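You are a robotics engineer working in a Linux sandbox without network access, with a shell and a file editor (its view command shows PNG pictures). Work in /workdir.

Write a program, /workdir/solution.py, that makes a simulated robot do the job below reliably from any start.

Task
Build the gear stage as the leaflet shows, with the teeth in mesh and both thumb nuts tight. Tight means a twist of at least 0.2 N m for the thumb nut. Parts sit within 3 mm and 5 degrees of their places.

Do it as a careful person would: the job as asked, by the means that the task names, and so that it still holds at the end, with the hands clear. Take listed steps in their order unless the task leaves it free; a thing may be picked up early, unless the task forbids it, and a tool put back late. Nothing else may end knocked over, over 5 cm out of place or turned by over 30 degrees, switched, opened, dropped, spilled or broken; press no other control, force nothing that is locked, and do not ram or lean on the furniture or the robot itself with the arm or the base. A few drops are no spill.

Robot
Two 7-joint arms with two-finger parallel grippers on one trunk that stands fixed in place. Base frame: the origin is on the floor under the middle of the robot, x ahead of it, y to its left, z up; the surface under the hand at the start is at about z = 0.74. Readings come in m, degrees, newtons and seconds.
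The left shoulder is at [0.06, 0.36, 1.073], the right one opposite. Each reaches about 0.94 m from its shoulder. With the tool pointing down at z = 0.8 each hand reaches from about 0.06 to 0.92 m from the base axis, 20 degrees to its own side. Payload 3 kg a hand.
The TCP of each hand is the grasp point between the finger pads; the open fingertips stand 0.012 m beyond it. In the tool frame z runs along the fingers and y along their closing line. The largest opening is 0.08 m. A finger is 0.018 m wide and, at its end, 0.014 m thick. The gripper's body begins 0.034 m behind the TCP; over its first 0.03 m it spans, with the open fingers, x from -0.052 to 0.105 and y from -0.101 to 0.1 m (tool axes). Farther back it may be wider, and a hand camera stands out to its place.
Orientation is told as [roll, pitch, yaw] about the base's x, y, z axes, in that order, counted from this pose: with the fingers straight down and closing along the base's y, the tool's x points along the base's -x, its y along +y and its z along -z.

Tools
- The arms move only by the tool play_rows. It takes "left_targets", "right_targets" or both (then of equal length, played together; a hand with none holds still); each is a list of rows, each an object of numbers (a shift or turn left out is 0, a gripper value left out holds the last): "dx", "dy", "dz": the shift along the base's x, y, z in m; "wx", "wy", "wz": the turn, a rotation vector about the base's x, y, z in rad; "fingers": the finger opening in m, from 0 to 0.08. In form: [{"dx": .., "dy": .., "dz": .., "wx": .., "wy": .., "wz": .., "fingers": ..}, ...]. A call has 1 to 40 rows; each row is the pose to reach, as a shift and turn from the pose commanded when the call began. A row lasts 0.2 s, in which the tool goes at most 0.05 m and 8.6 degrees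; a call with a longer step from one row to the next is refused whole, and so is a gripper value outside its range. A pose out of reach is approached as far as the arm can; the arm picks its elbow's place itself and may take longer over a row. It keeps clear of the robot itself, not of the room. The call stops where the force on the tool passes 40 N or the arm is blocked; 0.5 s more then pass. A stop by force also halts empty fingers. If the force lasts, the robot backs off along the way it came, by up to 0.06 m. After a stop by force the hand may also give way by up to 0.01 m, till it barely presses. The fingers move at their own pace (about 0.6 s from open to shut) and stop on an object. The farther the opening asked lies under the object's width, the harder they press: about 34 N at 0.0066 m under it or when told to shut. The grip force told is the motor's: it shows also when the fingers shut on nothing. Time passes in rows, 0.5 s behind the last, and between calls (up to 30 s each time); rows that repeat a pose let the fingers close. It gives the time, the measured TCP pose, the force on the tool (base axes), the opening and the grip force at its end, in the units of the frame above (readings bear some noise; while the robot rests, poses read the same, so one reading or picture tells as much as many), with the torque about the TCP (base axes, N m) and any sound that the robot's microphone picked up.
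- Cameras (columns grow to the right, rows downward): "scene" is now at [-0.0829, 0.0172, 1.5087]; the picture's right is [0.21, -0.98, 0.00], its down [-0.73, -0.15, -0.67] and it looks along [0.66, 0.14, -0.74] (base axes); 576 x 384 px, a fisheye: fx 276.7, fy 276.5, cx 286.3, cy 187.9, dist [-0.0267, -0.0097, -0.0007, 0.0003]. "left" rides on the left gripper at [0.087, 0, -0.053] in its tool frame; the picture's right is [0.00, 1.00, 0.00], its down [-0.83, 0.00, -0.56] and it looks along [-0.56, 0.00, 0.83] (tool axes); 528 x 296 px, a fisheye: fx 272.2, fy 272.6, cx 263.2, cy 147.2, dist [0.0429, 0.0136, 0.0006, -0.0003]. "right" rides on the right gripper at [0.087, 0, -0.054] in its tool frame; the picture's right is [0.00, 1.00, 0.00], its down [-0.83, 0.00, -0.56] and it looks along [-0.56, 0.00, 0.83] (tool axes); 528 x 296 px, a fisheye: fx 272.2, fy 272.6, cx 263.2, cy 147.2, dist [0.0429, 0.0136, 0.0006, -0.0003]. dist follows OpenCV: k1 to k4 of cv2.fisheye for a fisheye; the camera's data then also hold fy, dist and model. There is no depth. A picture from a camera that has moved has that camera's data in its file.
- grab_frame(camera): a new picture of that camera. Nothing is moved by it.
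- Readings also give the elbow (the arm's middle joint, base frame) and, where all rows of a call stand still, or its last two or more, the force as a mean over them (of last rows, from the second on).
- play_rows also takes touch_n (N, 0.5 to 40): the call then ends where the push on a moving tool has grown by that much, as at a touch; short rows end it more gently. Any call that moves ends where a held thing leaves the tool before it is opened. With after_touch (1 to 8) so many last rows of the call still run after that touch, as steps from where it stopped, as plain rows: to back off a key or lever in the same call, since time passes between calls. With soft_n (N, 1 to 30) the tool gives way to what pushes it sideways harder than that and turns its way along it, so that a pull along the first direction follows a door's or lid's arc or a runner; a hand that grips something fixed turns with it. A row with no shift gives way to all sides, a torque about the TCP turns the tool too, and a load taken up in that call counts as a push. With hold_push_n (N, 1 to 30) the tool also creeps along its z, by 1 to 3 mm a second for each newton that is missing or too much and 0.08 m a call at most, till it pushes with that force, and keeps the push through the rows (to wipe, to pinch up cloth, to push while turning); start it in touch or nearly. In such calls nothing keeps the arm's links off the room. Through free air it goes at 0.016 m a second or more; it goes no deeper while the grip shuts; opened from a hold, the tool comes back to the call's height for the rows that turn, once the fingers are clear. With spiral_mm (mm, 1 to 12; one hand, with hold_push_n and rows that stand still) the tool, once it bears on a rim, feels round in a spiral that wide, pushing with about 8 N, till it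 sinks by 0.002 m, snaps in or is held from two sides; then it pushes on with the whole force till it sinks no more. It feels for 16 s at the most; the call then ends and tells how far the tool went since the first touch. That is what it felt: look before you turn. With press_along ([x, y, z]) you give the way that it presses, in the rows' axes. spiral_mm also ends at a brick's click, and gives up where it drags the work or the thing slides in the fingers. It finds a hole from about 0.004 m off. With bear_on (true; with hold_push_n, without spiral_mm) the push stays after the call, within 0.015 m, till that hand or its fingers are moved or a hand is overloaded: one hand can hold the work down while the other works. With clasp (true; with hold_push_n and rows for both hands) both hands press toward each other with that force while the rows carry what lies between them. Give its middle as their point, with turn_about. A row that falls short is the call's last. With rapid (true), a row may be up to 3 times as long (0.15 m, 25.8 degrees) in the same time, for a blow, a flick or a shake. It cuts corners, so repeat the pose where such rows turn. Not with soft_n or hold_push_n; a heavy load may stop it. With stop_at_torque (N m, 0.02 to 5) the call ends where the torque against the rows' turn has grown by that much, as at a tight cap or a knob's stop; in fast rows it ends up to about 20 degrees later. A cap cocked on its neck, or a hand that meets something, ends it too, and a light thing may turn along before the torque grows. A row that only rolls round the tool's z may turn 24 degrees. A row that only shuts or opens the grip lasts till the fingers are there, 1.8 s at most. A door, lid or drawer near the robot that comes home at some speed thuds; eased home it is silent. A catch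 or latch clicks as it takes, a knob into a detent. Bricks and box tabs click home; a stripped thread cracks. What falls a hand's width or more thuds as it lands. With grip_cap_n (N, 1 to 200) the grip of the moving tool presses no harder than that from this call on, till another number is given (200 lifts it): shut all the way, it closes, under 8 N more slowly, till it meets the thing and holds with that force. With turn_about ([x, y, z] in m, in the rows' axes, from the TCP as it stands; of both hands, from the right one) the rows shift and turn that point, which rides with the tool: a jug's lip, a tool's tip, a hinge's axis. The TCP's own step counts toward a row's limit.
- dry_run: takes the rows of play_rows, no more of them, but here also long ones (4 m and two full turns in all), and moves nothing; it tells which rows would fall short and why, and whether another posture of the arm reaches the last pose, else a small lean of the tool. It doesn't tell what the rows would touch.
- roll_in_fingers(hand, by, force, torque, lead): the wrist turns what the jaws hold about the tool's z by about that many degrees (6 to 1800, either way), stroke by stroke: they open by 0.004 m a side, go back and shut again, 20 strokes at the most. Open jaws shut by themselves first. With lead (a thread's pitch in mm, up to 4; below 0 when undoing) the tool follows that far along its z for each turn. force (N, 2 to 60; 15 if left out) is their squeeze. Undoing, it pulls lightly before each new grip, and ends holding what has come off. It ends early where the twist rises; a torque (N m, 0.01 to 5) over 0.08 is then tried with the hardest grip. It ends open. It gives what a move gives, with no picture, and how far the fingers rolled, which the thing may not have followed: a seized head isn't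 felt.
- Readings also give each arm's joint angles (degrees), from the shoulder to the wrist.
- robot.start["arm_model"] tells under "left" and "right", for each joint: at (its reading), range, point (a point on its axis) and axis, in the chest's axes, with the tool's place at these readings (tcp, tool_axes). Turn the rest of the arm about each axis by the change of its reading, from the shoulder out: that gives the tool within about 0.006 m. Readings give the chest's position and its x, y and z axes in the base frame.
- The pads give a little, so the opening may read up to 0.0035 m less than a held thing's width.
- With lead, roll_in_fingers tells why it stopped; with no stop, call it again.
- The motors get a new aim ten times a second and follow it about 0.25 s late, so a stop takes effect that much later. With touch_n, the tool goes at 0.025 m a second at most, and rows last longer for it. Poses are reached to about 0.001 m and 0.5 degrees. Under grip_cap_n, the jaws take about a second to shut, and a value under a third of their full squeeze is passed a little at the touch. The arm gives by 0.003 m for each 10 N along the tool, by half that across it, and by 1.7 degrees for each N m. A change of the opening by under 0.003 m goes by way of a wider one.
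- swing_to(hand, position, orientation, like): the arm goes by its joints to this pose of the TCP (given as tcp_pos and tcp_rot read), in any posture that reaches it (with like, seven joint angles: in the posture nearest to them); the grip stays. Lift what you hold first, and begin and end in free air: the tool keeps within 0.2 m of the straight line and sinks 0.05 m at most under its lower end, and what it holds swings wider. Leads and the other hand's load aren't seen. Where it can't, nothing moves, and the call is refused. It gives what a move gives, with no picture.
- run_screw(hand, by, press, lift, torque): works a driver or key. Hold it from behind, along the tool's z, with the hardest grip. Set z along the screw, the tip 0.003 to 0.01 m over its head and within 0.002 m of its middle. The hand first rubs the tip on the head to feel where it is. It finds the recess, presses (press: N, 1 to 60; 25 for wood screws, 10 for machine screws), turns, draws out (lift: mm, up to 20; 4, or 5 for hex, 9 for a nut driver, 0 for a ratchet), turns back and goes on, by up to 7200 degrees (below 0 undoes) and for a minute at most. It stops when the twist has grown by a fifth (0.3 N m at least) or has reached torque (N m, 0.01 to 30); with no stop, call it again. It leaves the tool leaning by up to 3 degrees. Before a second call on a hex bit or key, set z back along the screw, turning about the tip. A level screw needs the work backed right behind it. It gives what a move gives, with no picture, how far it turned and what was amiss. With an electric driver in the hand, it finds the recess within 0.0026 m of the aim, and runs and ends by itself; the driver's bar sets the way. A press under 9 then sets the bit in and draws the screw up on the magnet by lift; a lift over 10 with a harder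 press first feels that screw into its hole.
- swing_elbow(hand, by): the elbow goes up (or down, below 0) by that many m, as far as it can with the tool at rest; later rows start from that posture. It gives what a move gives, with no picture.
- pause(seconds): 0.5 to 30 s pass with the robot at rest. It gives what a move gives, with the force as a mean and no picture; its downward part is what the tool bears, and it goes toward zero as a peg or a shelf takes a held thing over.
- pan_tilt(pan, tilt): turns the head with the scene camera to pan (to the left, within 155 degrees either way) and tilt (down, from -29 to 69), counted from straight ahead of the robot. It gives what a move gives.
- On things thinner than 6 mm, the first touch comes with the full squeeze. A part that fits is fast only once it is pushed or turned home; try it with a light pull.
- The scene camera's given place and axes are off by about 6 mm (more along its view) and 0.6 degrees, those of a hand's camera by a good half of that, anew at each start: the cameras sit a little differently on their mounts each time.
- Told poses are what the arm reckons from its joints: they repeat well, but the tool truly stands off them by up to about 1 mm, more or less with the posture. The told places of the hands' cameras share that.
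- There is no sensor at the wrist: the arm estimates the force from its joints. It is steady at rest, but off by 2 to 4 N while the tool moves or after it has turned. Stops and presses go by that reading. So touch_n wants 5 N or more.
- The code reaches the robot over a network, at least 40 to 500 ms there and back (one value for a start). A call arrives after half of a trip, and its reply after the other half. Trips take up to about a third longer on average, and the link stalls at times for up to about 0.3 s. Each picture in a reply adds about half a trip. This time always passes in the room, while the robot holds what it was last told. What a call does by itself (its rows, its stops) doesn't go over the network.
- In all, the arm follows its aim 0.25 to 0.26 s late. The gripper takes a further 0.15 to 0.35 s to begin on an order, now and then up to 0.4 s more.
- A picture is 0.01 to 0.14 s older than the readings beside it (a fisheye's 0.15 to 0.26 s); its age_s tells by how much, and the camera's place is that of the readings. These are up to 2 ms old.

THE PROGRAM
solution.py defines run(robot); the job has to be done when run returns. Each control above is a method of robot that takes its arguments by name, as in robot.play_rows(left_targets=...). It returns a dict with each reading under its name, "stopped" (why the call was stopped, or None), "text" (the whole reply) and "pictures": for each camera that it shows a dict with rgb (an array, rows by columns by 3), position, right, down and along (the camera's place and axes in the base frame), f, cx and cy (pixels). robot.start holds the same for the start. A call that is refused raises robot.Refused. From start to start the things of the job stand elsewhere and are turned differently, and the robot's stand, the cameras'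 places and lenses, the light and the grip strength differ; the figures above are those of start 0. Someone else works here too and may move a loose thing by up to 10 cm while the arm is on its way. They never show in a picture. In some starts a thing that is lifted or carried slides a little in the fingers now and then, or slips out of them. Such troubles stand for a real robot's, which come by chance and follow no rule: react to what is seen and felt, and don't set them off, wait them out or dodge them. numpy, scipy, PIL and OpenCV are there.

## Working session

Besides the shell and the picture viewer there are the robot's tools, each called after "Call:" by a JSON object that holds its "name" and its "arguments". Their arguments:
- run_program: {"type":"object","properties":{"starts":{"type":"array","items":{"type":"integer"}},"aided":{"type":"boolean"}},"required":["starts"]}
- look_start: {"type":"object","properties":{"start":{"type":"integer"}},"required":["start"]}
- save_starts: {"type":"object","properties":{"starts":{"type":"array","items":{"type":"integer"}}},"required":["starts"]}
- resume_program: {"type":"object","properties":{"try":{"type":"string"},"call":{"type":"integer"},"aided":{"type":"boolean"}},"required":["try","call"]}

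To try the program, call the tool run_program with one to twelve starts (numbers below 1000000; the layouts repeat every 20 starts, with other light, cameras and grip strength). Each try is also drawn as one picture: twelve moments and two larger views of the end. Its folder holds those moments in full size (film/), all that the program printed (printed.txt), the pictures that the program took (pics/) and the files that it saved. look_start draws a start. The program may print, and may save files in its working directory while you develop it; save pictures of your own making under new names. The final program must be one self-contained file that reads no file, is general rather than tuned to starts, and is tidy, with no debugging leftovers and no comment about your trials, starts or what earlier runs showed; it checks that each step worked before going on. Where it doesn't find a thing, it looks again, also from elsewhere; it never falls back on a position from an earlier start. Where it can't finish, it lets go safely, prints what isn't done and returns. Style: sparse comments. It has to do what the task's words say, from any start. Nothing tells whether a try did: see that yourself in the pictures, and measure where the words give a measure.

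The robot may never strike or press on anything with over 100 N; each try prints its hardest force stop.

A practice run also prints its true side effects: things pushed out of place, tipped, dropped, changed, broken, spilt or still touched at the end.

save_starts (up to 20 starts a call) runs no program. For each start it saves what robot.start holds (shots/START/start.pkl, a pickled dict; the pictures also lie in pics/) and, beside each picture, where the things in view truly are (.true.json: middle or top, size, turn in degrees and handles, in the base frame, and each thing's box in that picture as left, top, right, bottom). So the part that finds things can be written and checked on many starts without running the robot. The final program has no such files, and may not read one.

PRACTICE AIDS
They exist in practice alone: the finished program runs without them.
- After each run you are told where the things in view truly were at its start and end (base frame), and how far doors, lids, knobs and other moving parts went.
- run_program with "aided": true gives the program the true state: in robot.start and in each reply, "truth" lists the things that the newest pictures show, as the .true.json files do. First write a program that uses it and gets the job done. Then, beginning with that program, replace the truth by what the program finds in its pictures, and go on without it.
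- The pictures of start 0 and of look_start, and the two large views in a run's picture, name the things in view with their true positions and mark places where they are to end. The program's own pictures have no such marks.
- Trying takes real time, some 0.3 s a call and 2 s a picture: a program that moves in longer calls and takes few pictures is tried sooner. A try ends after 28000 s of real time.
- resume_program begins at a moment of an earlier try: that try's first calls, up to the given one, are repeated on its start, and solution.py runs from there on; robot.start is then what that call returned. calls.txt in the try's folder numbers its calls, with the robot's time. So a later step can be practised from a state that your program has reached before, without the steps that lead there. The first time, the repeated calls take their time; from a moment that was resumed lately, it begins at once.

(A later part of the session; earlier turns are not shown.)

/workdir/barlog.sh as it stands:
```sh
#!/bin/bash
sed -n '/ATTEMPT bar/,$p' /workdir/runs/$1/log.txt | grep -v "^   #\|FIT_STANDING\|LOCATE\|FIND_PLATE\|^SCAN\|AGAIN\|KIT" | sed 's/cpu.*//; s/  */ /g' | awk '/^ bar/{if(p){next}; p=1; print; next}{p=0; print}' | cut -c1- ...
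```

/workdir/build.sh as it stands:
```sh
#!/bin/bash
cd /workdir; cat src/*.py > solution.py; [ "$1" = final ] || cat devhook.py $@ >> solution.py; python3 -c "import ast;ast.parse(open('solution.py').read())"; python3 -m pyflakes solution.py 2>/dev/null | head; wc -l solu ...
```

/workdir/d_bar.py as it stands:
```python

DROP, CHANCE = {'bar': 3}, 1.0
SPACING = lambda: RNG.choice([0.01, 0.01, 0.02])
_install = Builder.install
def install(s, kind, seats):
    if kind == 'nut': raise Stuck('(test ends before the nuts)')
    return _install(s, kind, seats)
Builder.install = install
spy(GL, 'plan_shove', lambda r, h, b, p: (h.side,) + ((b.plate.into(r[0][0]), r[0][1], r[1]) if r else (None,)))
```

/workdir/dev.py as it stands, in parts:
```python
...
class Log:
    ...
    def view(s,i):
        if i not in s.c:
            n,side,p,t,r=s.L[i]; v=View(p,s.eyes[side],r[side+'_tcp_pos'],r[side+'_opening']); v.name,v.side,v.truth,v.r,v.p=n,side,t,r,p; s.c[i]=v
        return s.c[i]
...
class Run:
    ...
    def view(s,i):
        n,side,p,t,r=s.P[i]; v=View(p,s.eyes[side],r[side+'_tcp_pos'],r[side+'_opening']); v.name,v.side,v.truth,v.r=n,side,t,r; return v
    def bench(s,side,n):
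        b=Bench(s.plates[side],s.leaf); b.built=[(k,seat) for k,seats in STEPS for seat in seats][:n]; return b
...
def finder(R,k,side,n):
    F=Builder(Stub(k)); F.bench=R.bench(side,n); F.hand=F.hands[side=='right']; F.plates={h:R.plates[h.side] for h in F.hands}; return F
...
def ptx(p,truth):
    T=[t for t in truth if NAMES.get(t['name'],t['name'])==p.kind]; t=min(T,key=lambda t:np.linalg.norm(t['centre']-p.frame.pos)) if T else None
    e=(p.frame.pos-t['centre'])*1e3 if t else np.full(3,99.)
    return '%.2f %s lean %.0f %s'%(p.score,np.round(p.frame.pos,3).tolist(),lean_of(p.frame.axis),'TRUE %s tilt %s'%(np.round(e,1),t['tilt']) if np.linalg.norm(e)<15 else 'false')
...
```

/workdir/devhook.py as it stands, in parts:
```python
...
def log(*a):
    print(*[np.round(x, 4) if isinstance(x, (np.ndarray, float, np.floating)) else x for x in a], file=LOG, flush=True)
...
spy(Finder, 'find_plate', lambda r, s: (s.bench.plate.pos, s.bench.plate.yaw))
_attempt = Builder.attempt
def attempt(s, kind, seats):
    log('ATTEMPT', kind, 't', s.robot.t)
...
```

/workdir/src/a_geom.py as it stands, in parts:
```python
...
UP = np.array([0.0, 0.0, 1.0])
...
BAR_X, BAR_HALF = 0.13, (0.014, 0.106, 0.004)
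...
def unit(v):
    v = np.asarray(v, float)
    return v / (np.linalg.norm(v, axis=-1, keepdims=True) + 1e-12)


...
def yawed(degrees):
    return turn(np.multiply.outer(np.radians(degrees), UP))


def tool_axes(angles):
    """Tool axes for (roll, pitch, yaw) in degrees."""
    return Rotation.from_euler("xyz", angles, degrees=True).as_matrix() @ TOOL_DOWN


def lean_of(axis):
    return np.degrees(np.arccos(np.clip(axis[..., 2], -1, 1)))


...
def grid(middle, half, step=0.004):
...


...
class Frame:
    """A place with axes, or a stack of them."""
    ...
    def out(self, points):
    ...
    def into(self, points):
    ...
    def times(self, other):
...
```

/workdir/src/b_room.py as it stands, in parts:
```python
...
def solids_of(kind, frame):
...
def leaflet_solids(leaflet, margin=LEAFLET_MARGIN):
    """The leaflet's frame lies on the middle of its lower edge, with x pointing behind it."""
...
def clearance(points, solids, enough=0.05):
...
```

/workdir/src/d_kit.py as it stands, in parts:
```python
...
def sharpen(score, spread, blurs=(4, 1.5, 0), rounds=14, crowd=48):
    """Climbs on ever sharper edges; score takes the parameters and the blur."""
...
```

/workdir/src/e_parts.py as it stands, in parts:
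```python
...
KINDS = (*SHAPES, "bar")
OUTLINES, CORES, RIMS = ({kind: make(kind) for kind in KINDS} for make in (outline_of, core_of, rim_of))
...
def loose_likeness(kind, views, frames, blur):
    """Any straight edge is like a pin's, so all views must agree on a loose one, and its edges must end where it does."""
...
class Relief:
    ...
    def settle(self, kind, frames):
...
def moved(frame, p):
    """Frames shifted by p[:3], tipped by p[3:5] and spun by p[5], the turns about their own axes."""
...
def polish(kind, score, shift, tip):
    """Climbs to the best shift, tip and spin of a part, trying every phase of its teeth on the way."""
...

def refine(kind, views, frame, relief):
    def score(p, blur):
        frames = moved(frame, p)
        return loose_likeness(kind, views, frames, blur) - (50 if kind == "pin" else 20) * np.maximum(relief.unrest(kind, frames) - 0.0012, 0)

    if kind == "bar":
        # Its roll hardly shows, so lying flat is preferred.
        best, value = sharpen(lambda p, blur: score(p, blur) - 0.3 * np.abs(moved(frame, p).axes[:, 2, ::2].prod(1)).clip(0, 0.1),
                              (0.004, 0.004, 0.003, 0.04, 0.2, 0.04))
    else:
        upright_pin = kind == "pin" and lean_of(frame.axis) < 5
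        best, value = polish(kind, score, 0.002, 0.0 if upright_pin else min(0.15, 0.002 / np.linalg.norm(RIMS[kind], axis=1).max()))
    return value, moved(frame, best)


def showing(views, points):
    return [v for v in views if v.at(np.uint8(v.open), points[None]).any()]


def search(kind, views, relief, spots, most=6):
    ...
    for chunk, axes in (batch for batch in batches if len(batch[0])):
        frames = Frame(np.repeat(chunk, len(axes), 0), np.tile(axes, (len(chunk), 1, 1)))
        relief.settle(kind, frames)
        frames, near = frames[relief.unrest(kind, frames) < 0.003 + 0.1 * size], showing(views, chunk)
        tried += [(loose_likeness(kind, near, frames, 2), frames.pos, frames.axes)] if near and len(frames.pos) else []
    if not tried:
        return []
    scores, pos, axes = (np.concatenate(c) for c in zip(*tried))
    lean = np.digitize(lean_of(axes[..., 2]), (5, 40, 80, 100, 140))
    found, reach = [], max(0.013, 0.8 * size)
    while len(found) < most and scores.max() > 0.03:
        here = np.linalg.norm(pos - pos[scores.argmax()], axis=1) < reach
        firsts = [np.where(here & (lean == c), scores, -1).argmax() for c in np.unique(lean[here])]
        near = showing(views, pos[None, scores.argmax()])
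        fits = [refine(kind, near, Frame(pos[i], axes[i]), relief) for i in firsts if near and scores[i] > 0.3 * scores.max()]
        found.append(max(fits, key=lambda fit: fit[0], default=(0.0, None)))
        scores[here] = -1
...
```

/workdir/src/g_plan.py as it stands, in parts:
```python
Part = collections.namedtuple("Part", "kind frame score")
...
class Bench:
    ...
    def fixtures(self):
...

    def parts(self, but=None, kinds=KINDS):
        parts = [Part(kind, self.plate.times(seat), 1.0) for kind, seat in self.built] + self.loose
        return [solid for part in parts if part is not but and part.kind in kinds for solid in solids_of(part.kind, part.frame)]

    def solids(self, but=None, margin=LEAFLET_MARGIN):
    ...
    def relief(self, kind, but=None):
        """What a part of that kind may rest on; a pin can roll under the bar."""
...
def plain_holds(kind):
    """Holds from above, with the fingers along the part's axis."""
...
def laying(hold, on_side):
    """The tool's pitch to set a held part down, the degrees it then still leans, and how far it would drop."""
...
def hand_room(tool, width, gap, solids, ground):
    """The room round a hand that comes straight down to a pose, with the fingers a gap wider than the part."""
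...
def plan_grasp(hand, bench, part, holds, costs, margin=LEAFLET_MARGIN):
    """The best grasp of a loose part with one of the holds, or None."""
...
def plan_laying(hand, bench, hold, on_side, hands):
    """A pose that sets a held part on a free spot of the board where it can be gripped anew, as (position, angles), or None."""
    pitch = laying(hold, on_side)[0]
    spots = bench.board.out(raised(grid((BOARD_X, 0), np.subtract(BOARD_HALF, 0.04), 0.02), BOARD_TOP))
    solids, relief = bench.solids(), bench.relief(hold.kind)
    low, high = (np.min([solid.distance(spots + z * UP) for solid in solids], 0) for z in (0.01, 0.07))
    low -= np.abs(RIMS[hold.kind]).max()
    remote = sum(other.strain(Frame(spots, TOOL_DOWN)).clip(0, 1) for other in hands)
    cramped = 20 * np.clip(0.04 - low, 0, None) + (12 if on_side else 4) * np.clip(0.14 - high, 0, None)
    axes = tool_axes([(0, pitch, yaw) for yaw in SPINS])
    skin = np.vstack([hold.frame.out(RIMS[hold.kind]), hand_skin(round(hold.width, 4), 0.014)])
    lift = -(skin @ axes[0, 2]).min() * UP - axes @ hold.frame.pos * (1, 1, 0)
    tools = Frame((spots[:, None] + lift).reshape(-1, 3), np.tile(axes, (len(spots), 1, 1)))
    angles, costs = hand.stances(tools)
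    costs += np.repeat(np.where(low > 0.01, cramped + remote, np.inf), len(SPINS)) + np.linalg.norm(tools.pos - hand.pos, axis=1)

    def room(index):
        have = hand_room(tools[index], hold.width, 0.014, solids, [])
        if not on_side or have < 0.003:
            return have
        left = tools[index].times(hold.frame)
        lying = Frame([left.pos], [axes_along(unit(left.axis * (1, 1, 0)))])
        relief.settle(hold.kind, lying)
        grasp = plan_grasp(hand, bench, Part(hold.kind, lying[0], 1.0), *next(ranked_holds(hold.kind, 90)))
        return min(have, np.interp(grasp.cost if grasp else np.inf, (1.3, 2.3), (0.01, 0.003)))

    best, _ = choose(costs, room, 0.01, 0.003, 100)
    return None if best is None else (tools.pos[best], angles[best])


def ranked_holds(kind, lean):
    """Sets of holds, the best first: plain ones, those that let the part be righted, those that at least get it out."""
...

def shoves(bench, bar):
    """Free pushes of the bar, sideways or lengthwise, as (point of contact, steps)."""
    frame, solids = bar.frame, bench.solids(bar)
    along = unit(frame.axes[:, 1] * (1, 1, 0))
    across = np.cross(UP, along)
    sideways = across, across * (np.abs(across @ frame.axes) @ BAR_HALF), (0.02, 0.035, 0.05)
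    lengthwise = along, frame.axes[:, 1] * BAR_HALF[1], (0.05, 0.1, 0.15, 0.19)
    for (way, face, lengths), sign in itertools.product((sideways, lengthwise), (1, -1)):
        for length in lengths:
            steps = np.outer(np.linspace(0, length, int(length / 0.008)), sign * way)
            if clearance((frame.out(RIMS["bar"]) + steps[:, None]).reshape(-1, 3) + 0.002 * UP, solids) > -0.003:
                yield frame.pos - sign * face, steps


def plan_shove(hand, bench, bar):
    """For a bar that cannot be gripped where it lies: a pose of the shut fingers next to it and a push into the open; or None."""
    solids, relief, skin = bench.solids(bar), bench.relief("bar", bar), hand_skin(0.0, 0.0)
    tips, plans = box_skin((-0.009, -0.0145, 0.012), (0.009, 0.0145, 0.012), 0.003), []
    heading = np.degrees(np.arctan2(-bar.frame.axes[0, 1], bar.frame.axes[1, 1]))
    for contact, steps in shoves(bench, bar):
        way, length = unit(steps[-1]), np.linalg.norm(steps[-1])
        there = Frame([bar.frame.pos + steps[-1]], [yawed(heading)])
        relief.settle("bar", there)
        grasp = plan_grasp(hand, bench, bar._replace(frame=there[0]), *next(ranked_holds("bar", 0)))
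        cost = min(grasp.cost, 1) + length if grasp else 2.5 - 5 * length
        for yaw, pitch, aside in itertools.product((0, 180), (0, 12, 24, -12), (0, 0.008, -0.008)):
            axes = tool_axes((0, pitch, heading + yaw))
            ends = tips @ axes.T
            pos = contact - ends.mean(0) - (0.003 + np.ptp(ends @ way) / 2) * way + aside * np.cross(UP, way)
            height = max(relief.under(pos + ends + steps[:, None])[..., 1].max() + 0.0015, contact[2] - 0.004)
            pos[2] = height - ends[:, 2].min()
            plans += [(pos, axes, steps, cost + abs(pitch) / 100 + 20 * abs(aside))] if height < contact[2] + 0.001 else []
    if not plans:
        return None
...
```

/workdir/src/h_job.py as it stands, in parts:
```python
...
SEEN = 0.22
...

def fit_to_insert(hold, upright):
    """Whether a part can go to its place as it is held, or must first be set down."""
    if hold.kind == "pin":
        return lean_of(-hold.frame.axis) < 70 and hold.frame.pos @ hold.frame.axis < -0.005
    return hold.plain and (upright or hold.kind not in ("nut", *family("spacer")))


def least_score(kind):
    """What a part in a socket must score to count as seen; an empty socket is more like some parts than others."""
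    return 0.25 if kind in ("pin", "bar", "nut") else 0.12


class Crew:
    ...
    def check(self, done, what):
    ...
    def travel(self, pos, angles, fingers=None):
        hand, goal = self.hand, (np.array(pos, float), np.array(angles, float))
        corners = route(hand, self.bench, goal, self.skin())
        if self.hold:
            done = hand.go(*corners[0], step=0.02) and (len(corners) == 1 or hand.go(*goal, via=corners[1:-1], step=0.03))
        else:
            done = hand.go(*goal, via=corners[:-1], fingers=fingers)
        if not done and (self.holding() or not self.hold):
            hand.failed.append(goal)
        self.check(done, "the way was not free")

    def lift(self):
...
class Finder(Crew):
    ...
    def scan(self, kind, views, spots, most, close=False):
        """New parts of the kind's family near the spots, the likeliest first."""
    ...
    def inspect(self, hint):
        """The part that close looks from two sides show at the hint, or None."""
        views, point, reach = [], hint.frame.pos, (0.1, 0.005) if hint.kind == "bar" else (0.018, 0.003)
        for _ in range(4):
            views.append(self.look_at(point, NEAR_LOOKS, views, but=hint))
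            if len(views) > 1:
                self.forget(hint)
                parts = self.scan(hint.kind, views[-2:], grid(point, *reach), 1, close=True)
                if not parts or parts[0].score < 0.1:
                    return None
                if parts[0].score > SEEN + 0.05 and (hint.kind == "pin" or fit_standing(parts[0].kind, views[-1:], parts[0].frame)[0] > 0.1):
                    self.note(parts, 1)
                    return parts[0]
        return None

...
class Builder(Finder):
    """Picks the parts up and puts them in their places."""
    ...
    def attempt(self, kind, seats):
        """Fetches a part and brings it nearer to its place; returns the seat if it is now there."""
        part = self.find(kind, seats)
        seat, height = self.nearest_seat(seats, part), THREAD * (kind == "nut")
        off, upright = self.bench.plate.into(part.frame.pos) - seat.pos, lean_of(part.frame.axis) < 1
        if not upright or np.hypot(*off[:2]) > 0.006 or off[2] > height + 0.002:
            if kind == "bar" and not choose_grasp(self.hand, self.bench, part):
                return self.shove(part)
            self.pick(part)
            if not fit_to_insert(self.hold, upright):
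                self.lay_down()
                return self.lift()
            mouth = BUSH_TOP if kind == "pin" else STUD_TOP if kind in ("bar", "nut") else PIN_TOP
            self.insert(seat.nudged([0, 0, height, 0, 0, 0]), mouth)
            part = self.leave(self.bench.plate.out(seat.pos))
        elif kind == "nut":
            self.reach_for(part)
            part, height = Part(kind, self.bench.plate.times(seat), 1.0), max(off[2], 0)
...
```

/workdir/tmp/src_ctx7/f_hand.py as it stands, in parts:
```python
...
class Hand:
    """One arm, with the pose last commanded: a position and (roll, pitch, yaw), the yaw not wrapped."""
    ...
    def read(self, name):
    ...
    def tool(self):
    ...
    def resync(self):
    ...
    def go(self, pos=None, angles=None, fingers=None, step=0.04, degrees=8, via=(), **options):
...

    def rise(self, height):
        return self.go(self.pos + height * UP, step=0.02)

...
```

View /workdir/tmp/a.png

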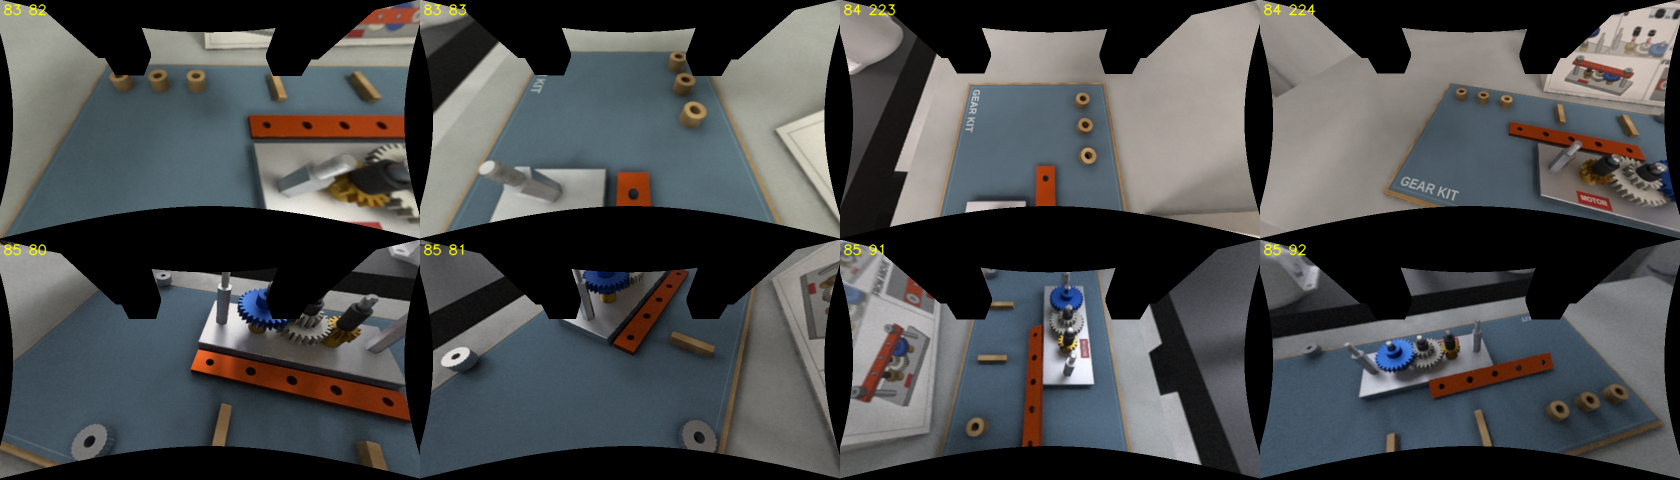

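```bash
cd /workdir && python3 - <<'E'
s=open('src/e_parts.py').read()
old=s[s.index('def refine('):s.index('def showing')]
new='''def refine(kind, views, frame, relief):
    def score(p, blur):
        frames = moved(frame, p)
        unrest = (50 if kind == "pin" else 20) * np.maximum(relief.unrest(kind, frames) - 0.0012, 0)
        # The bar's roll hardly shows, so lying flat is preferred.
        rolled = 0.3 * np.abs(frames.axes[:, 2, ::2].prod(1)).clip(0, 0.1) * (kind == "bar")
        return loose_likeness(kind, views, frames, blur) - unrest - rolled

    if kind == "bar":
        best, value = sharpen(score, (0.004, 0.004, 0.003, 0.04, 0.2, 0.04))
    else:
        upright_pin = kind == "pin" and lean_of(frame.axis) < 5
        best, value = polish(kind, score, 0.002, 0.0 if upright_pin else min(0.15, 0.002 / np.linalg.norm(RIMS[kind], axis=1).max()))
    return value, moved(frame, best)


'''
s=s.replace(old,new)
old="(5, 40, 80, 100, 140))"
assert old in s
s=s.replace(old,"(5, 30, 40, 80) if kind == \"bar\" else (5, 40, 80, 100, 140))")
open('src/e_parts.py','w').write(s)

s=open('src/h_job.py').read()
old='''                if parts[0].score > SEEN + 0.05 and (hint.kind'''
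new='''                if np.linalg.norm((parts[0].frame.pos - point)[:2]) > 0.04:
                    point = parts[0].frame.pos
                elif parts[0].score > SEEN + 0.05 and (hint.kind'''
assert old in s; s=s.replace(old,new)
open('src/h_job.py','w').write(s)

s=open('src/g_plan.py').read()
old=s[s.index('def shoves('):s.index('def plan_shove')]
new='''def shoves(bench, bar):
    """Pushes of the bar, sideways or lengthwise, as (point of contact, steps, cost); at most loose parts may be in its way."""
    frame, fixed = bar.frame, bench.fixtures() + bench.mounted() + leaflet_solids(bench.leaflet)
    along = unit(frame.axes[:, 1] * (1, 1, 0))
    across = np.cross(UP, along)
    sideways = across, across * (np.abs(across @ frame.axes) @ BAR_HALF), (0.02, 0.035, 0.05)
    lengthwise = along, frame.axes[:, 1] * BAR_HALF[1], (0.05, 0.1, 0.15, 0.19)
    for (way, face, lengths), sign in itertools.product((sideways, lengthwise), (1, -1)):
        for length in lengths:
            steps = np.outer(np.linspace(0, length, int(length / 0.008)), sign * way)
            swept = (frame.out(RIMS["bar"]) + steps[:, None]).reshape(-1, 3) + 0.002 * UP
            if clearance(swept, fixed) > -0.003:
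                yield frame.pos - sign * face, steps, length + (clearance(swept, bench.parts(bar)) < -0.003)


'''
s=s.replace(old,new)
old=s[s.index('    for contact, steps in shoves(bench, bar):'):s.index('        for yaw, pitch, aside in itertools.product((0, 180), (0, 12, 24')]
new='''    for contact, steps, cost in shoves(bench, bar):
        way, there = unit(steps[-1]), Frame([bar.frame.pos + steps[-1]], [yawed(heading)])
        relief.settle("bar", there)
        grasp = plan_grasp(hand, bench, bar._replace(frame=there[0]), *next(ranked_holds("bar", 0)))
        cost += min(grasp.cost, 1) if grasp else 2.5 - 6 * np.linalg.norm(steps[-1])
'''
s=s.replace(old,new)
old='''    def parts(self, but=None, kinds=KINDS):
        parts = [Part(kind, self.plate.times(seat), 1.0) for kind, seat in self.built] + self.loose
        return [solid for part in parts if part is not but and part.kind in kinds for solid in solids_of(part.kind, part.frame)]
'''
new='''    def mounted(self):
        return [solid for kind, seat in self.built for solid in solids_of(kind, self.plate.times(seat))]

    def parts(self, but=None, kinds=KINDS):
        loose = [part for part in self.loose if part is not but and part.kind in kinds]
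        return self.mounted() + [solid for part in loose for solid in solids_of(part.kind, part.frame)]
'''
assert old in s; s=s.replace(old,new)
open('src/g_plan.py','w').write(s)
E
cat > tmp/t1.py <<'E'
from dev import *
for run,js,k,at in (('027_start85',(91,92),5,(0.459,0.124)),('027_start99',(75,76),19,(.649,-.131)),('027_start99',(65,66),19,(.649,-.131)),('027_start99',(63,64),19,(.649,-.131)),('027_start84',(215,216),4,(.474,-.08))):
    R=Run(run); V=[R.view(j) for j in js]; F=finder(R,k,V[0].side,9); T=[t for v in V for t in v.truth if t['name']=='bridge bar']; t=time.time()
    print(run,js,[ptx(p,T[-1:]) for p in F.scan('bar',V,grid(np.array(at),.1,.005),1,close=True)],'%.1f'%(time.time()-t))
R=Run('027_start99'); F=finder(R,19,'right',9); b=F.bench; b.loose=[Part('nut',Frame((0.633,-0.262,0.757)),1)]
bar=Part('bar',Frame((0.6255,-0.13,0.753)),1)
for h in F.hands: print(plan_shove(h,b,bar))
E
PYTHONPATH=. python3 tmp/t1.py; ./barlog.sh 027_start85 | grep -B12 -A3 "21 mm" | tail -16 | cut -c1-120
```

```text
FIT_HELD bar 0.3921 [ 0.0897 0. -0.0188] tip 0.1 err [ 0.2 0.1 -1.3] tilt 0 
FIT_HELD bar 0.4022 [ 0.0457 0. -0.0131] tip 0.0 err [ 0.2 -0.1 -1.2] tilt 0 
FIT_HELD bar 0.4064 [ 0.22 -0. 0.1806] tip 0.1 err [ 0.4 -0.5 -1.6] tilt 0 
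FIT_HELD bar 0.3751 [ 0.0327 -0. 0.106 ] tip 0.2 err [ 0. -0.4 -1.7] tilt 0 
FIT_HELD bar 0.3762 [ 0.1575 -0. 0.354 ] tip 0.4 err [-0.2 -0.2 -1.9] tilt 0 
FIT_HELD bar 0.4175 [ 0.0869 0. -0.4181] tip 0.8 err [ 0.2 -0.2 -1.7] tilt 0 
FIT_HELD bar 0.3619 [ 0.1948 0. -0.1423] tip 0.0 err [ 0.6 0.3 -1.7] tilt 0 
FIT_HELD bar 0.3758 [ 0.1004 0. -0.1073] tip 0.3 err [-0.1 0.2 -1.6] tilt 0 
FIT_HELD bar 0.3985 [-0.0886 0. -0.1059] tip 0.0 err [ 0.7 0. -1.3] tilt 0 
FIT_HELD bar 0.4116 [ 0.0205 0. -0.0098] tip 0.0 err [-0.3 0.1 -1.4] tilt 0 
FIT_HELD bar 0.4045 [ 0.0404 0. -0.0292] tip 0.0 err [ 0.3 0.4 -1.4] tilt 0 
FIT_HELD bar 0.4211 [ 0.0674 0. -0.0877] tip 0.0 err [ 0.3 0.4 -1.2] tilt 0 
TROUBLE bar it stops 21 mm above its place
ATTEMPT bar t 889.7
 bar 0.46 [0.4018 0.2606 0.753 ] lean 0 err [ 0.8 0.6 -0. ] tilt 0 
CHOOSE_GRASP left bar 0.3481 True [0. 0. 0.0095] 0.042 [0.4018 0.2606 0.7625] [ 0. -0. -90.1991] Traceback (most recent call last):
  File "/workdir/tmp/t1.py", line 1, in <module>
    from dev import *
  File "/workdir/dev.py", line 3, in <module>
    exec(compile(src,'ALL','exec'),globals())
    ~~~~^^^^^^^^^^^^^^^^^^^^^^^^^^^^^^^^^^^^^
  File "ALL", line 7, in <module>
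    class Log:
ModuleNotFoundError: No module named 'cv2'
```

```bash
cd /workdir && PYTHONPATH=$PYTHONPATH:. python3 tmp/t1.py; grep -n "FIND_PLATE\|CALIBRATE\|21 mm\|DROP" runs/027_start85/log.txt | cut -c1-110; n=$(grep -n "21 mm" runs/027_start85/log.txt | cut -d: -f1); sed -n "$((n-92)),$((n-80))p" runs/027_start85/log.txt | cut -c1-170
```

```text
027_start85 (91, 92) ['0.56 [0.46, 0.124, 0.76] lean 23 TRUE [ 1.3  0.1 -0.1] tilt 33'] 5.1
027_start99 (75, 76) ['0.70 [0.648, -0.131, 0.758] lean 22 TRUE [-1.   0.1 -0.7] tilt 30'] 5.3
027_start99 (65, 66) ['0.66 [0.648, -0.13, 0.76] lean 30 TRUE [-0.8  0.8  0.9] tilt 30'] 5.1
027_start99 (63, 64) ['0.47 [0.649, -0.13, 0.759] lean 31 TRUE [-0.2  0.8  0.4] tilt 30'] 5.1
027_start84 (215, 216) ['0.67 [0.474, -0.079, 0.752] lean 9 TRUE [-0.2  1.1 -1.2] tilt 0'] 4.2
((array([ 0.63, -0.01,  0.76]), array([   0.,    0., -180.])), array([-0.  , -0.19, -0.  ]))
((array([ 0.63, -0.01,  0.76]), array([  0.,   0., 180.])), array([-0.  , -0.19, -0.  ]))
24:CALIBRATE 0.4452 [0.4054 0.0206 0.74  ] 0.0706 mount [ 1.1376  3.3271 -0.6364] err [  0.4   0.6 -50. ] tilt
44:CALIBRATE 0.4492 [0.4056 0.0206 0.74  ] 0.0894 mount [-4.1948 -1.5854  5.2638] err [  0.6   0.6 -50. ] tilt
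357:DROP bar at kit [ 0.1214 -0.0011  0.0727]
378:DROP bar at kit [ 0.0522 -0.0008  0.102 ]
401:FIND_PLATE [0.4062 0.0197 0.74  ] 0.6071 cpu 1.4
458:FIND_PLATE [0.4052 0.019  0.74  ] 0.2859 cpu 1.4
496:DROP bar at kit [0.0383 0.0855 0.1144]
519:FIND_PLATE [0.4055 0.0209 0.74  ] 0.0364 cpu 1.3
628:FIND_PLATE [0.405  0.0207 0.74  ] 0.0837 cpu 1.4
745:TROUBLE bar it stops 21 mm above its place
764:FIND_PLATE [0.4052 0.0206 0.74  ] -0.2503 cpu 1.2
      bar 0.53 [ 0.4623 -0.1284  0.753 ] lean 0 err [ 1.3 -0.4 -0. ] tilt 0 cpu 3.2
FIT_STANDING bar 1 0.5351 [-0.4861  2.3135 -0.1835] err [ 0.8  1.9 -0.2] tilt 0 cpu 0.0
CHOOSE_GRASP left bar 0.3742 True [0.     0.     0.0095] 0.042 [ 0.4623 -0.1284  0.7625] [ -0.     -0.    -90.034] cpu 0.8
CHOOSE_GRASP left bar 0.3742 True [0.     0.     0.0095] 0.042 [ 0.4623 -0.1284  0.7625] [ -0.     -0.    -90.034] cpu 0.8
   #428 t802 l  [0.4672, -0.1277, 0.8318] [0.6, -0.4, -89.7] 0.042 [-0.2, 2.1, 1.1] q3 43.6 ez 1.256 
   #429 t804 l  [0.4672, -0.1281, 0.7917] [0.6, -0.4, -89.8] 0.042 [-1.2, 1.6, 1.2] q3 41.0 ez 1.232 
   #430 t806 l {'touch_n': 8} [0.4671, -0.1285, 0.7621] [0.6, -0.4, -89.8] 0.042 [1.5, -0.9, -2.1] q3 38.4 ez 1.2151 
   #431 t808 l  [0.4668, -0.1285, 0.7626] [0.7, -0.4, -89.8] 0.0279 [-1.3, -1.3, 0.3] q3 38.4 ez 1.2159 
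   #432 t810 l  [0.4666, -0.1284, 0.858] [0.8, -0.4, -89.9] 0.0279 [1.2, -1.5, -3.3] q3 46.7 ez 1.2671 
   #433 t812 l  [0.41, 0.0212, 0.8669] [0.8, -0.3, -89.8] 0.0279 [1.7, -1.2, -2.5] q3 57.7 ez 1.3529 
   #434 pic 129 left
FIT_HELD bar 0.3348 [0.0877 0.     0.087 ] tip 0.6 err [ 0.1  0.2 -0.7] tilt 1 cpu 0.1
   #435 t813 l  [0.4095, 0.0206, 0.853] [0.6, 0.2, -89.8] 0.0279 [-0.1, -0.2, -3.0] q3 54.3 ez 1.345 
```

```bash
cd /workdir && n=$(grep -n "21 mm" runs/027_start85/log.txt | cut -d: -f1); sed -n "$((n-111)),$((n-93))p" runs/027_start85/log.txt | cut -c1-330 | sed 's/q3.*ez [0-9.]*//'; grep -h "stopped" runs/02[5-7]*/log.txt | sed 's/.*ez [0-9.]* //; s/[0-9.]\+/N/g; s/left\|right/S/g' | cut -c1-260 | sort | uniq -c | sort -rn | head
```

```text
SCAN bar 
      bar 0.48 [0.4618 0.0213 0.7514] lean 3 err [ 0.8  0.3 -1.6] tilt 0 cpu 2.8
FIT_STANDING bar 1 0.6622 [ 0.4919 -0.1876  0.7942] err [ 1.3  0.1 -0.8] tilt 0 cpu 0.0
CHOOSE_GRASP left bar None cpu 0.0
PLAN_SHOVE left [0.0595 0.124  0.0241] [   0.      -12.     -180.0119] [-0.   -0.15 -0.  ] cpu 1.6
   #417 t778 l  [0.4687, 0.1443, 0.8336] [0.8, -12.4, -179.8] 0.0 [-2.1, -2.5, 0.6]  
   #418 t779 l  [0.4689, 0.1448, 0.7929] [0.8, -12.5, -179.8] 0.0 [-1.9, -1.8, -1.8]  
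   #419 t782 l {'touch_n': 8} [0.4692, 0.145, 0.7638] [0.8, -12.5, -179.8] 0.0 [0.1, -0.5, 3.0]  
   #420 t787 l {'touch_n': 12} [0.4687, 0.0363, 0.7637] [0.8, -12.5, -179.8] 0.0 [0.2, 2.1, -0.1]  
   #421 t789 l {'touch_n': 12} [0.4695, -0.0085, 0.7636] [0.8, -12.4, -179.8] 0.0 [-2.0, 0.3, -0.4]  
   #422 t790 l  [0.4691, -0.0053, 0.7638] [0.8, -12.4, -179.8] 0.0 [-2.4, -0.5, 0.0]  
   #423 t792 l  [0.4688, -0.0052, 0.866] [0.8, -12.4, -179.8] 0.0 [-0.7, 0.0, -0.5]  
AGAIN bar
ATTEMPT bar t 791.8
   #424 t793 l  [0.4701, -0.1286, 0.8414] [0.7, -0.8, -179.6] 0.08 [-1.4, -0.6, -0.8]  
   #425 pic 127 left
   #426 t796 l  [0.4665, -0.1253, 0.8415] [0.6, -0.5, -89.5] 0.08 [0.5, 1.6, 0.2]  
   #427 pic 128 left
SCAN bar 
    269 stopped in row N (S hand): the force on the tool changed by as much as was asked; the commanded pose now lies on the row's line, as far along as the tool got
     16 stopped in row N (S hand): the held thing S the tool; the commanded pose is now the measured one
      4 stopped in row N (S hand): the force on the tool passed its limit at N N (the readings are from after the stop); the commanded pose is now the measured one
      2 heard: thud | stopped in row N (S hand): the held thing S the tool; the commanded pose is now the measured one
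      2 TROUBLE nut the way down was not free (stopped in row N (S hand): the force on the tool passed its limit at N N (the readings are from after the stop); the commanded pose is now the measured one)
      1 the S forearm leant on something, up to N N | stopped in row N (S hand): the arm was blocked (forearm on something outside); the commanded pose is now the measured one
      1 S hand out of reach, approached as far as the arm can: row N (row N: the arm is stretched; short by N m and N degrees) | stopped in row N (S hand): the held thing S the tool; the commanded pose is now the measured one
```

```bash
cd /workdir && n=$(grep -n "21 mm" runs/027_start85/log.txt | cut -d: -f1); sed -n "519,$((n-112))p" runs/027_start85/log.txt | grep -v "pic \|SCAN\|FIT_ST\|LOCATE" | cut -c1-250 | sed 's/q3.*ez [0-9.]*//; s/  */ /g' | head -36
```

```text
FIND_PLATE [0.4055 0.0209 0.74 ] 0.0364 cpu 1.3
ATTEMPT bar t 605.5
 #340 t608 l [0.4627, 0.1273, 0.8482] [0.1, -0.2, -134.7] 0.08 [-1.4, -1.3, -0.9] 
 #342 t612 l [0.458, 0.1258, 0.848] [-0.1, -0.1, -30.0] 0.08 [-2.1, 1.2, 1.3] 
 bar 0.27 [0.4661 0.122 0.7697] lean 0 err [ 7.1 -2. 9.7] tilt 33 cpu 2.6
 #344 t618 l [0.4593, 0.1212, 0.8479] [0.0, -0.1, 60.3] 0.08 [-1.0, 2.9, 0.7] 
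 bar 0.26 [0.4464 0.1265 0.7797] lean 84 err [-12.6 2.5 19.7] tilt 33 cpu 2.2
 #346 t626 l [0.4817, 0.1105, 0.8692] [0.1, 0.1, -106.7] 0.08 [-1.8, -0.1, 0.1] 
 #347 t629 l [0.4957, 0.1042, 0.8456] [0.0, 0.0, 149.9] 0.08 [-1.1, -1.5, -0.5] 
 bar 0.16 [0.468 0.1104 0.7697] lean 0 err [ 9. -13.6 9.7] tilt 33 cpu 3.1
 #349 t634 l [0.4885, 0.1175, 0.9351] [0.3, 11.9, 165.1] 0.08 [-1.4, -1.2, 0.0] 
 #351 t638 l [0.4475, 0.1485, 0.9348] [0.3, 11.9, -59.5] 0.08 [-0.7, 0.4, 0.9] 
 bar 0.13 [0.4606 0.1024 0.768 ] lean 6 err [ 1.6 -21.6 8. ] tilt 33 cpu 2.9
 #353 t642 l [0.4582, 0.2129, 0.8487] [-0.3, -0.1, -59.9] 0.08 [-0.9, -0.1, 0.4] 
 #355 t645 l [0.4631, 0.2125, 0.8485] [0.2, 0.0, -150.3] 0.08 [-2.5, -1.5, -1.1] 
 bar 0.11 [0.4615 0.2077 0.753 ] lean 0 err [ 2.5 83.7 -7. ] tilt 33 cpu 2.8
 #357 t653 l [0.4574, 0.2089, 0.8486] [-0.2, -0.3, 22.5] 0.08 [0.5, 3.1, 1.1] 
 #358 t654 l [0.4574, 0.2089, 0.8486] [-0.2, -0.3, 29.9] 0.08 [0.0, 1.4, 1.3] 
 bar 0.11 [0.4611 0.2096 0.753 ] lean 0 err [ 2.1 85.6 -7. ] tilt 33 cpu 2.6
 #360 t661 l [0.4889, 0.3184, 0.8731] [0.2, -22.1, -105.2] 0.08 [-1.4, -2.9, -0.7] 
 bar 0.17 [0.4552 0.1889 0.763 ] lean 90 err [-3.8 64.9 3. ] tilt 33 cpu 2.8
 #362 t666 l [0.4673, 0.237, 0.9342] [0.4, 11.9, -104.5] 0.08 [-1.7, -0.5, 0.0] 
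 #364 t670 l [0.4363, 0.1967, 0.9347] [0.2, 12.0, 30.5] 0.08 [-0.4, 3.6, 1.2] 
 bar 0.27 [0.4617 0.1253 0.753 ] lean 0 err [ 2.7 1.3 -7. ] tilt 33 
 bar 0.09 [0.4613 0.209 0.753 ] lean 0 err [ 2.3 85. -7. ] tilt 33 cpu 6.1
 #366 t680 l [0.3504, 0.75, 1.0596] [-0.1, -0.1, 0.1] 0.08 [-1.0, 2.5, -0.2] 
 #367 t685 l {'hand': 'left', 'position': [np.float64(0.35), np.float64(0.75), np.float64(1.06)], 'orientation': [0, 0, 0], 'like': [-15, -12, -37, 131, -9, 59, -47]} [0.3497, 0.7501, 1.0596] [0.0, 0.2, -0.1] 0.08 [-0.2, 3.4, 0.2] 
 #368 t690 l [0.4597, 0.1257, 0.8441] [-0.1, -0.2, 0.1] 0.08 [-0.7, 1.9, -0.3] 
 #370 t695 l [0.4636, 0.1283, 0.8442] [-0.1, -0.2, -120.0] 0.08 [-2.2, -2.5, -1.0] 
 bar 0.32 [0.4608 0.1243 0.758 ] lean 8 err [ 1.8 0.3 -2. ] tilt 33 cpu 3.1
CHOOSE_GRASP left bar 1.6254 True [-0.021 0. 0.0095] 0.042 [0.4618 0.1457 0.7666] [ -7.346 -2.4191 -89.3549] cpu 0.8
CHOOSE_GRASP left bar 1.6254 True [-0.021 0. 0.0095] 0.042 [0.4618 0.1457 0.7666] [ -7.346 -2.4191 -89.3549] cpu 0.7
 #372 t701 l [0.4619, 0.1465, 0.8373] [-7.5, -2.6, -89.0] 0.042 [-0.8, -1.1, 1.1] 
 #373 t702 l [0.4623, 0.1456, 0.7969] [-7.5, -2.5, -89.2] 0.042 [-1.4, 0.4, -0.6] 
 #374 t705 l {'touch_n': 8} [0.462, 0.1459, 0.7675] [-7.5, -2.6, -89.1] 0.042 [-0.3, -1.5, 0.3] 
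 #375 t707 l [0.462, 0.1459, 0.7675] [-7.5, -2.6, -89.2] 0.0281 [-1.1, -1.8, 1.4] 
```

```bash
cd /workdir && n=$(grep -n "21 mm" runs/027_start85/log.txt | cut -d: -f1); sed -n "519,$((n-112))p" runs/027_start85/log.txt | grep -v "pic \|SCAN\|FIT_ST\|LOCATE" | cut -c1-350 | sed 's/q3.*ez [0-9.]*//; s/  */ /g' | tail -n +37 | head -14
```

```text
 #376 t708 l [0.4663, 0.1455, 0.7677] [-7.5, -2.5, -89.1] 0.0281 [0.6, -2.1, 1.3] 
 #377 t710 l [0.4659, 0.1461, 0.8523] [-7.5, -2.5, -89.1] 0.0281 [0.9, 0.0, -1.3] 
 #378 t712 l [0.4056, 0.0423, 0.8684] [-0.1, -0.2, -89.9] 0.0281 [-0.5, -0.2, -0.5] 
FIT_HELD bar 0.3698 [-0.1562 0. 0.5813] tip 1.1 err [ 0.6 0.1 -1.6] tilt 24 cpu 0.1
 #380 t713 l [0.4054, 0.0425, 0.8544] [0.1, -1.2, -89.9] 0.0281 [-0.3, 0.5, 1.0] 
 #381 t715 l {'touch_n': 8} [0.4063, 0.0425, 0.838] [0.2, -1.2, -89.9] 0.0279 [-0.2, -0.9, -0.4] stopped in row 8 (left hand): the force on the tool changed by as much as was asked; the commanded pose now lies on the row's line, as far along as the tool got
FIT_HELD bar 0.4274 [-0.0636 0. 1.2674] tip 0.5 err [ 0.4 0. -2.9] tilt 25 cpu 0.1
 #383 t716 l [0.4057, 0.0423, 0.8488] [0.1, -1.2, -89.9] 0.0279 [-0.6, -1.1, -3.5] 
 #384 t718 l {'touch_n': 13} [0.4063, 0.0422, 0.8381] [0.2, -1.2, -89.9] 0.0278 [-0.3, -0.5, 2.4] stopped in row 7 (left hand): the force on the tool changed by as much as was asked; the commanded pose now lies on the row's line, as far along as the tool got
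FIT_HELD bar 0.4392 [-0.0174 0. 0.1124] tip 0.1 err [ 0.4 0.7 -3.9] tilt 25 cpu 0.1
 #386 t720 l [0.4067, 0.0421, 0.8486] [0.0, -1.2, -89.9] 0.0278 [0.5, 0.5, 0.9] 
 #387 t722 l {'touch_n': 13} [0.4065, 0.0417, 0.8379] [0.2, -1.2, -89.9] 0.0278 [0.2, -1.3, -1.4] stopped in row 7 (left hand): the force on the tool changed by as much as was asked; the commanded pose now lies on the row's line, as far along as the tool got
FIT_HELD bar 0.4434 [0.0424 0. 0.0773] tip 0.1 err [ 0.6 0.3 -4.2] tilt 25 cpu 0.1
 #389 t723 l [0.4043, 0.0424, 0.8493] [0.1, -1.2, -89.9] 0.0278 [0.4, -0.7, -2.2] 
```

```bash
cd /workdir && n=$(grep -n "21 mm" runs/027_start85/log.txt | cut -d: -f1); sed -n "519,$((n-112))p" runs/027_start85/log.txt | grep -v "pic \|SCAN\|FIT_\|LOCATE" | cut -c1-350 | sed 's/q3.*ez [0-9.]*//; s/  */ /g; s/the force on the tool changed.*/touch/' | tail -n +48 | head -14
```

```text
 #392 t726 l [0.406, 0.0436, 0.8491] [0.1, -1.3, -89.8] 0.0278 [-1.0, -1.6, -0.9] 
 #393 t728 l {'touch_n': 13} [0.4065, 0.0428, 0.8382] [0.2, -1.4, -89.8] 0.0278 [0.9, 0.4, 0.1] stopped in row 7 (left hand): touch
 #395 t730 l [0.4058, 0.0417, 0.8488] [0.1, -1.3, -89.5] 0.0274 [3.7, 0.6, -3.1] 
 #396 t732 l {'touch_n': 13} [0.4124, 0.0411, 0.837] [1.1, -1.6, -89.8] 0.0078 [6.4, -0.4, -0.8] stopped in row 7 (left hand): touch
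TROUBLE bar the bar is not in the fingers
 #397 t733 l [0.4125, 0.0413, 0.837] [1.1, -1.6, -89.9] 0.0187 [-1.9, -0.1, 1.8] 
 #398 t734 l [0.4098, 0.0412, 0.8647] [0.6, -1.7, -89.8] 0.0187 [-1.3, 0.5, -0.2] 
 #399 t737 l [0.5731, 0.0851, 0.9398] [0.5, -18.5, -164.9] 0.08 [-2.4, -0.4, -0.3] 
 #401 t742 l [0.3024, 0.0415, 0.9368] [0.4, -8.8, 0.5] 0.08 [0.3, 2.4, 1.2] 
 bar 0.55 [0.4618 0.0206 0.753 ] lean 0 err [ 0.8 -0.4 -0. ] tilt 0 cpu 7.2
 #403 t751 l [0.3834, 0.0212, 0.9427] [0.8, 11.4, 0.2] 0.08 [-0.3, 2.9, 2.6] 
 #405 t755 l [0.4303, 0.0402, 0.9423] [0.4, 11.6, -135.0] 0.08 [-2.7, -0.7, -0.1] 
 #407 t757 l [0.4123, 0.0226, 0.8536] [0.7, -0.2, -134.6] 0.08 [-2.2, -1.5, 0.9] 
 #409 t762 l [0.2987, 0.0198, 0.8781] [0.6, -22.7, 0.2] 0.08 [0.1, 2.5, 0.7] 
```

```bash
cd /workdir && python3 - <<'E'
s=open('src/f_hand.py').read()
old='''    def rise(self, height):
'''
new='''    def true_up(self):
        """The commanded pose can give way at a stop; in free air the readings show by how much."""
        pos, angles = self.pos, self.angles
        if np.linalg.norm(self.tool.pos - pos) < 0.0012 and np.abs(self.tool.axes - tool_axes(angles)).max() < 0.018:
            return True
        self.resync()
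        return self.go(pos, angles)

    def rise(self, height):
'''
assert old in s; s=s.replace(old,new)
open('src/f_hand.py','w').write(s)

s=open('src/h_job.py').read()
old='''        self.check(done, "the way was not free")
'''
new='''        self.check(done and hand.true_up(), "the way was not free")
'''
assert old in s; s=s.replace(old,new)
old=s[s.index('def fit_to_insert'):s.index('def least_score')]
new='''def fit_to_insert(hold, lean):
    """Whether a part can go to its place as it is held, or must first be set down; one that leant may be held askew."""
    if hold.kind == "pin":
        return lean_of(-hold.frame.axis) < 70 and hold.frame.pos @ hold.frame.axis < -0.005
    return hold.plain and lean < {"nut": 1, "short spacer": 1, "long spacer": 1, "bar": 16}.get(hold.kind, 90)


'''
s=s.replace(old,new)
old='''        off, upright = self.bench.plate.into(part.frame.pos) - seat.pos, lean_of(part.frame.axis) < 1
        if not upright or np.hypot'''
new='''        off, lean = self.bench.plate.into(part.frame.pos) - seat.pos, lean_of(part.frame.axis)
        if lean > 1 or np.hypot'''
assert old in s; s=s.replace(old,new)
s=s.replace("fit_to_insert(self.hold, upright)","fit_to_insert(self.hold, lean)")
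open('src/h_job.py','w').write(s)

s=open('src/g_plan.py').read()
old="    low -= np.abs(RIMS[hold.kind]).max()\n"
assert old in s; s=s.replace(old,"    low -= np.abs(RIMS[hold.kind][:, ::2]).max()\n")
old='''        have = hand_room(tools[index], hold.width, 0.014, solids, [])
        if not on_side or have < 0.003:
            return have
        left = tools[index].times(hold.frame)
'''
new='''        left = tools[index].times(hold.frame)
        have = min(hand_room(tools[index], hold.width, 0.014, solids, []), clearance(left.out(RIMS[hold.kind]), solids, 0.01))
        if not on_side or have < 0.003:
            return have
'''
assert old in s; s=s.replace(old,new)
open('src/g_plan.py','w').write(s)
s=open('devhook.py').read()
s=s.replace("_attempt = Builder.attempt\n","""_true_up = Hand.true_up
def true_up(s):
    e, a = np.linalg.norm(s.tool.pos - s.pos), np.abs(s.tool.axes - tool_axes(s.angles)).max()
    if e > 0.0008 or a > 0.012: log('OFFSET', e * 1e3, a)
    return _true_up(s)
Hand.true_up = true_up
_attempt = Builder.attempt
""")
open('devhook.py','w').write(s)
E
cat > tmp/t2.py <<'E'
from dev import *
R=Run('027_start99'); F=finder(R,19,'right',9); b=F.bench; b.loose=[Part('nut',Frame((0.633,-0.262,0.757)),1),Part('nut',Frame((0.52,0.1,0.757)),1),Part('nut',Frame((0.52,-0.38,0.757)),1)]
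for h in F.hands:
  for at in ((0.07,0,.1),(0.07,0.15,.1),(0.07,-0.15,.1)):
    h.pos=b.plate.out(at); t=time.time(); p=plan_laying(h,b,plain_holds('bar')[0],False,F.hands); print(h.side,at,p and (np.round(b.plate.into(p[0])*1e3),p[1]),'%.1f'%(time.time()-t))
print(laying(plain_holds('bar')[0],True),laying(plain_holds('bar')[0],False))
E
PYTHONPATH=$PYTHONPATH:. python3 tmp/t2.py
```

```text
left (0.07, 0, 0.1) (array([-50., 160.,  21.]), array([ 0.,  0., -0.])) 0.0
left (0.07, 0.15, 0.1) (array([-50., 160.,  21.]), array([ 0.,  0., -0.])) 0.0
left (0.07, -0.15, 0.1) (array([-50., 160.,  21.]), array([ 0.,  0., -0.])) 0.0
right (0.07, 0, 0.1) (array([-50., 160.,  21.]), array([0., 0., 0.])) 0.0
right (0.07, 0.15, 0.1) (array([-50., 160.,  21.]), array([0., 0., 0.])) 0.0
right (0.07, -0.15, 0.1) (array([-50., 160.,  21.]), array([0., 0., 0.])) 0.0
(np.float64(44.0), np.float64(46.000000000000014), np.float64(-0.06594318233384543)) (np.float64(0.0), np.float64(0.0), np.float64(0.002))
```

```bash
cd /workdir && ./build.sh d_bar.py drops.py
```

```text
1955 solution.py
```

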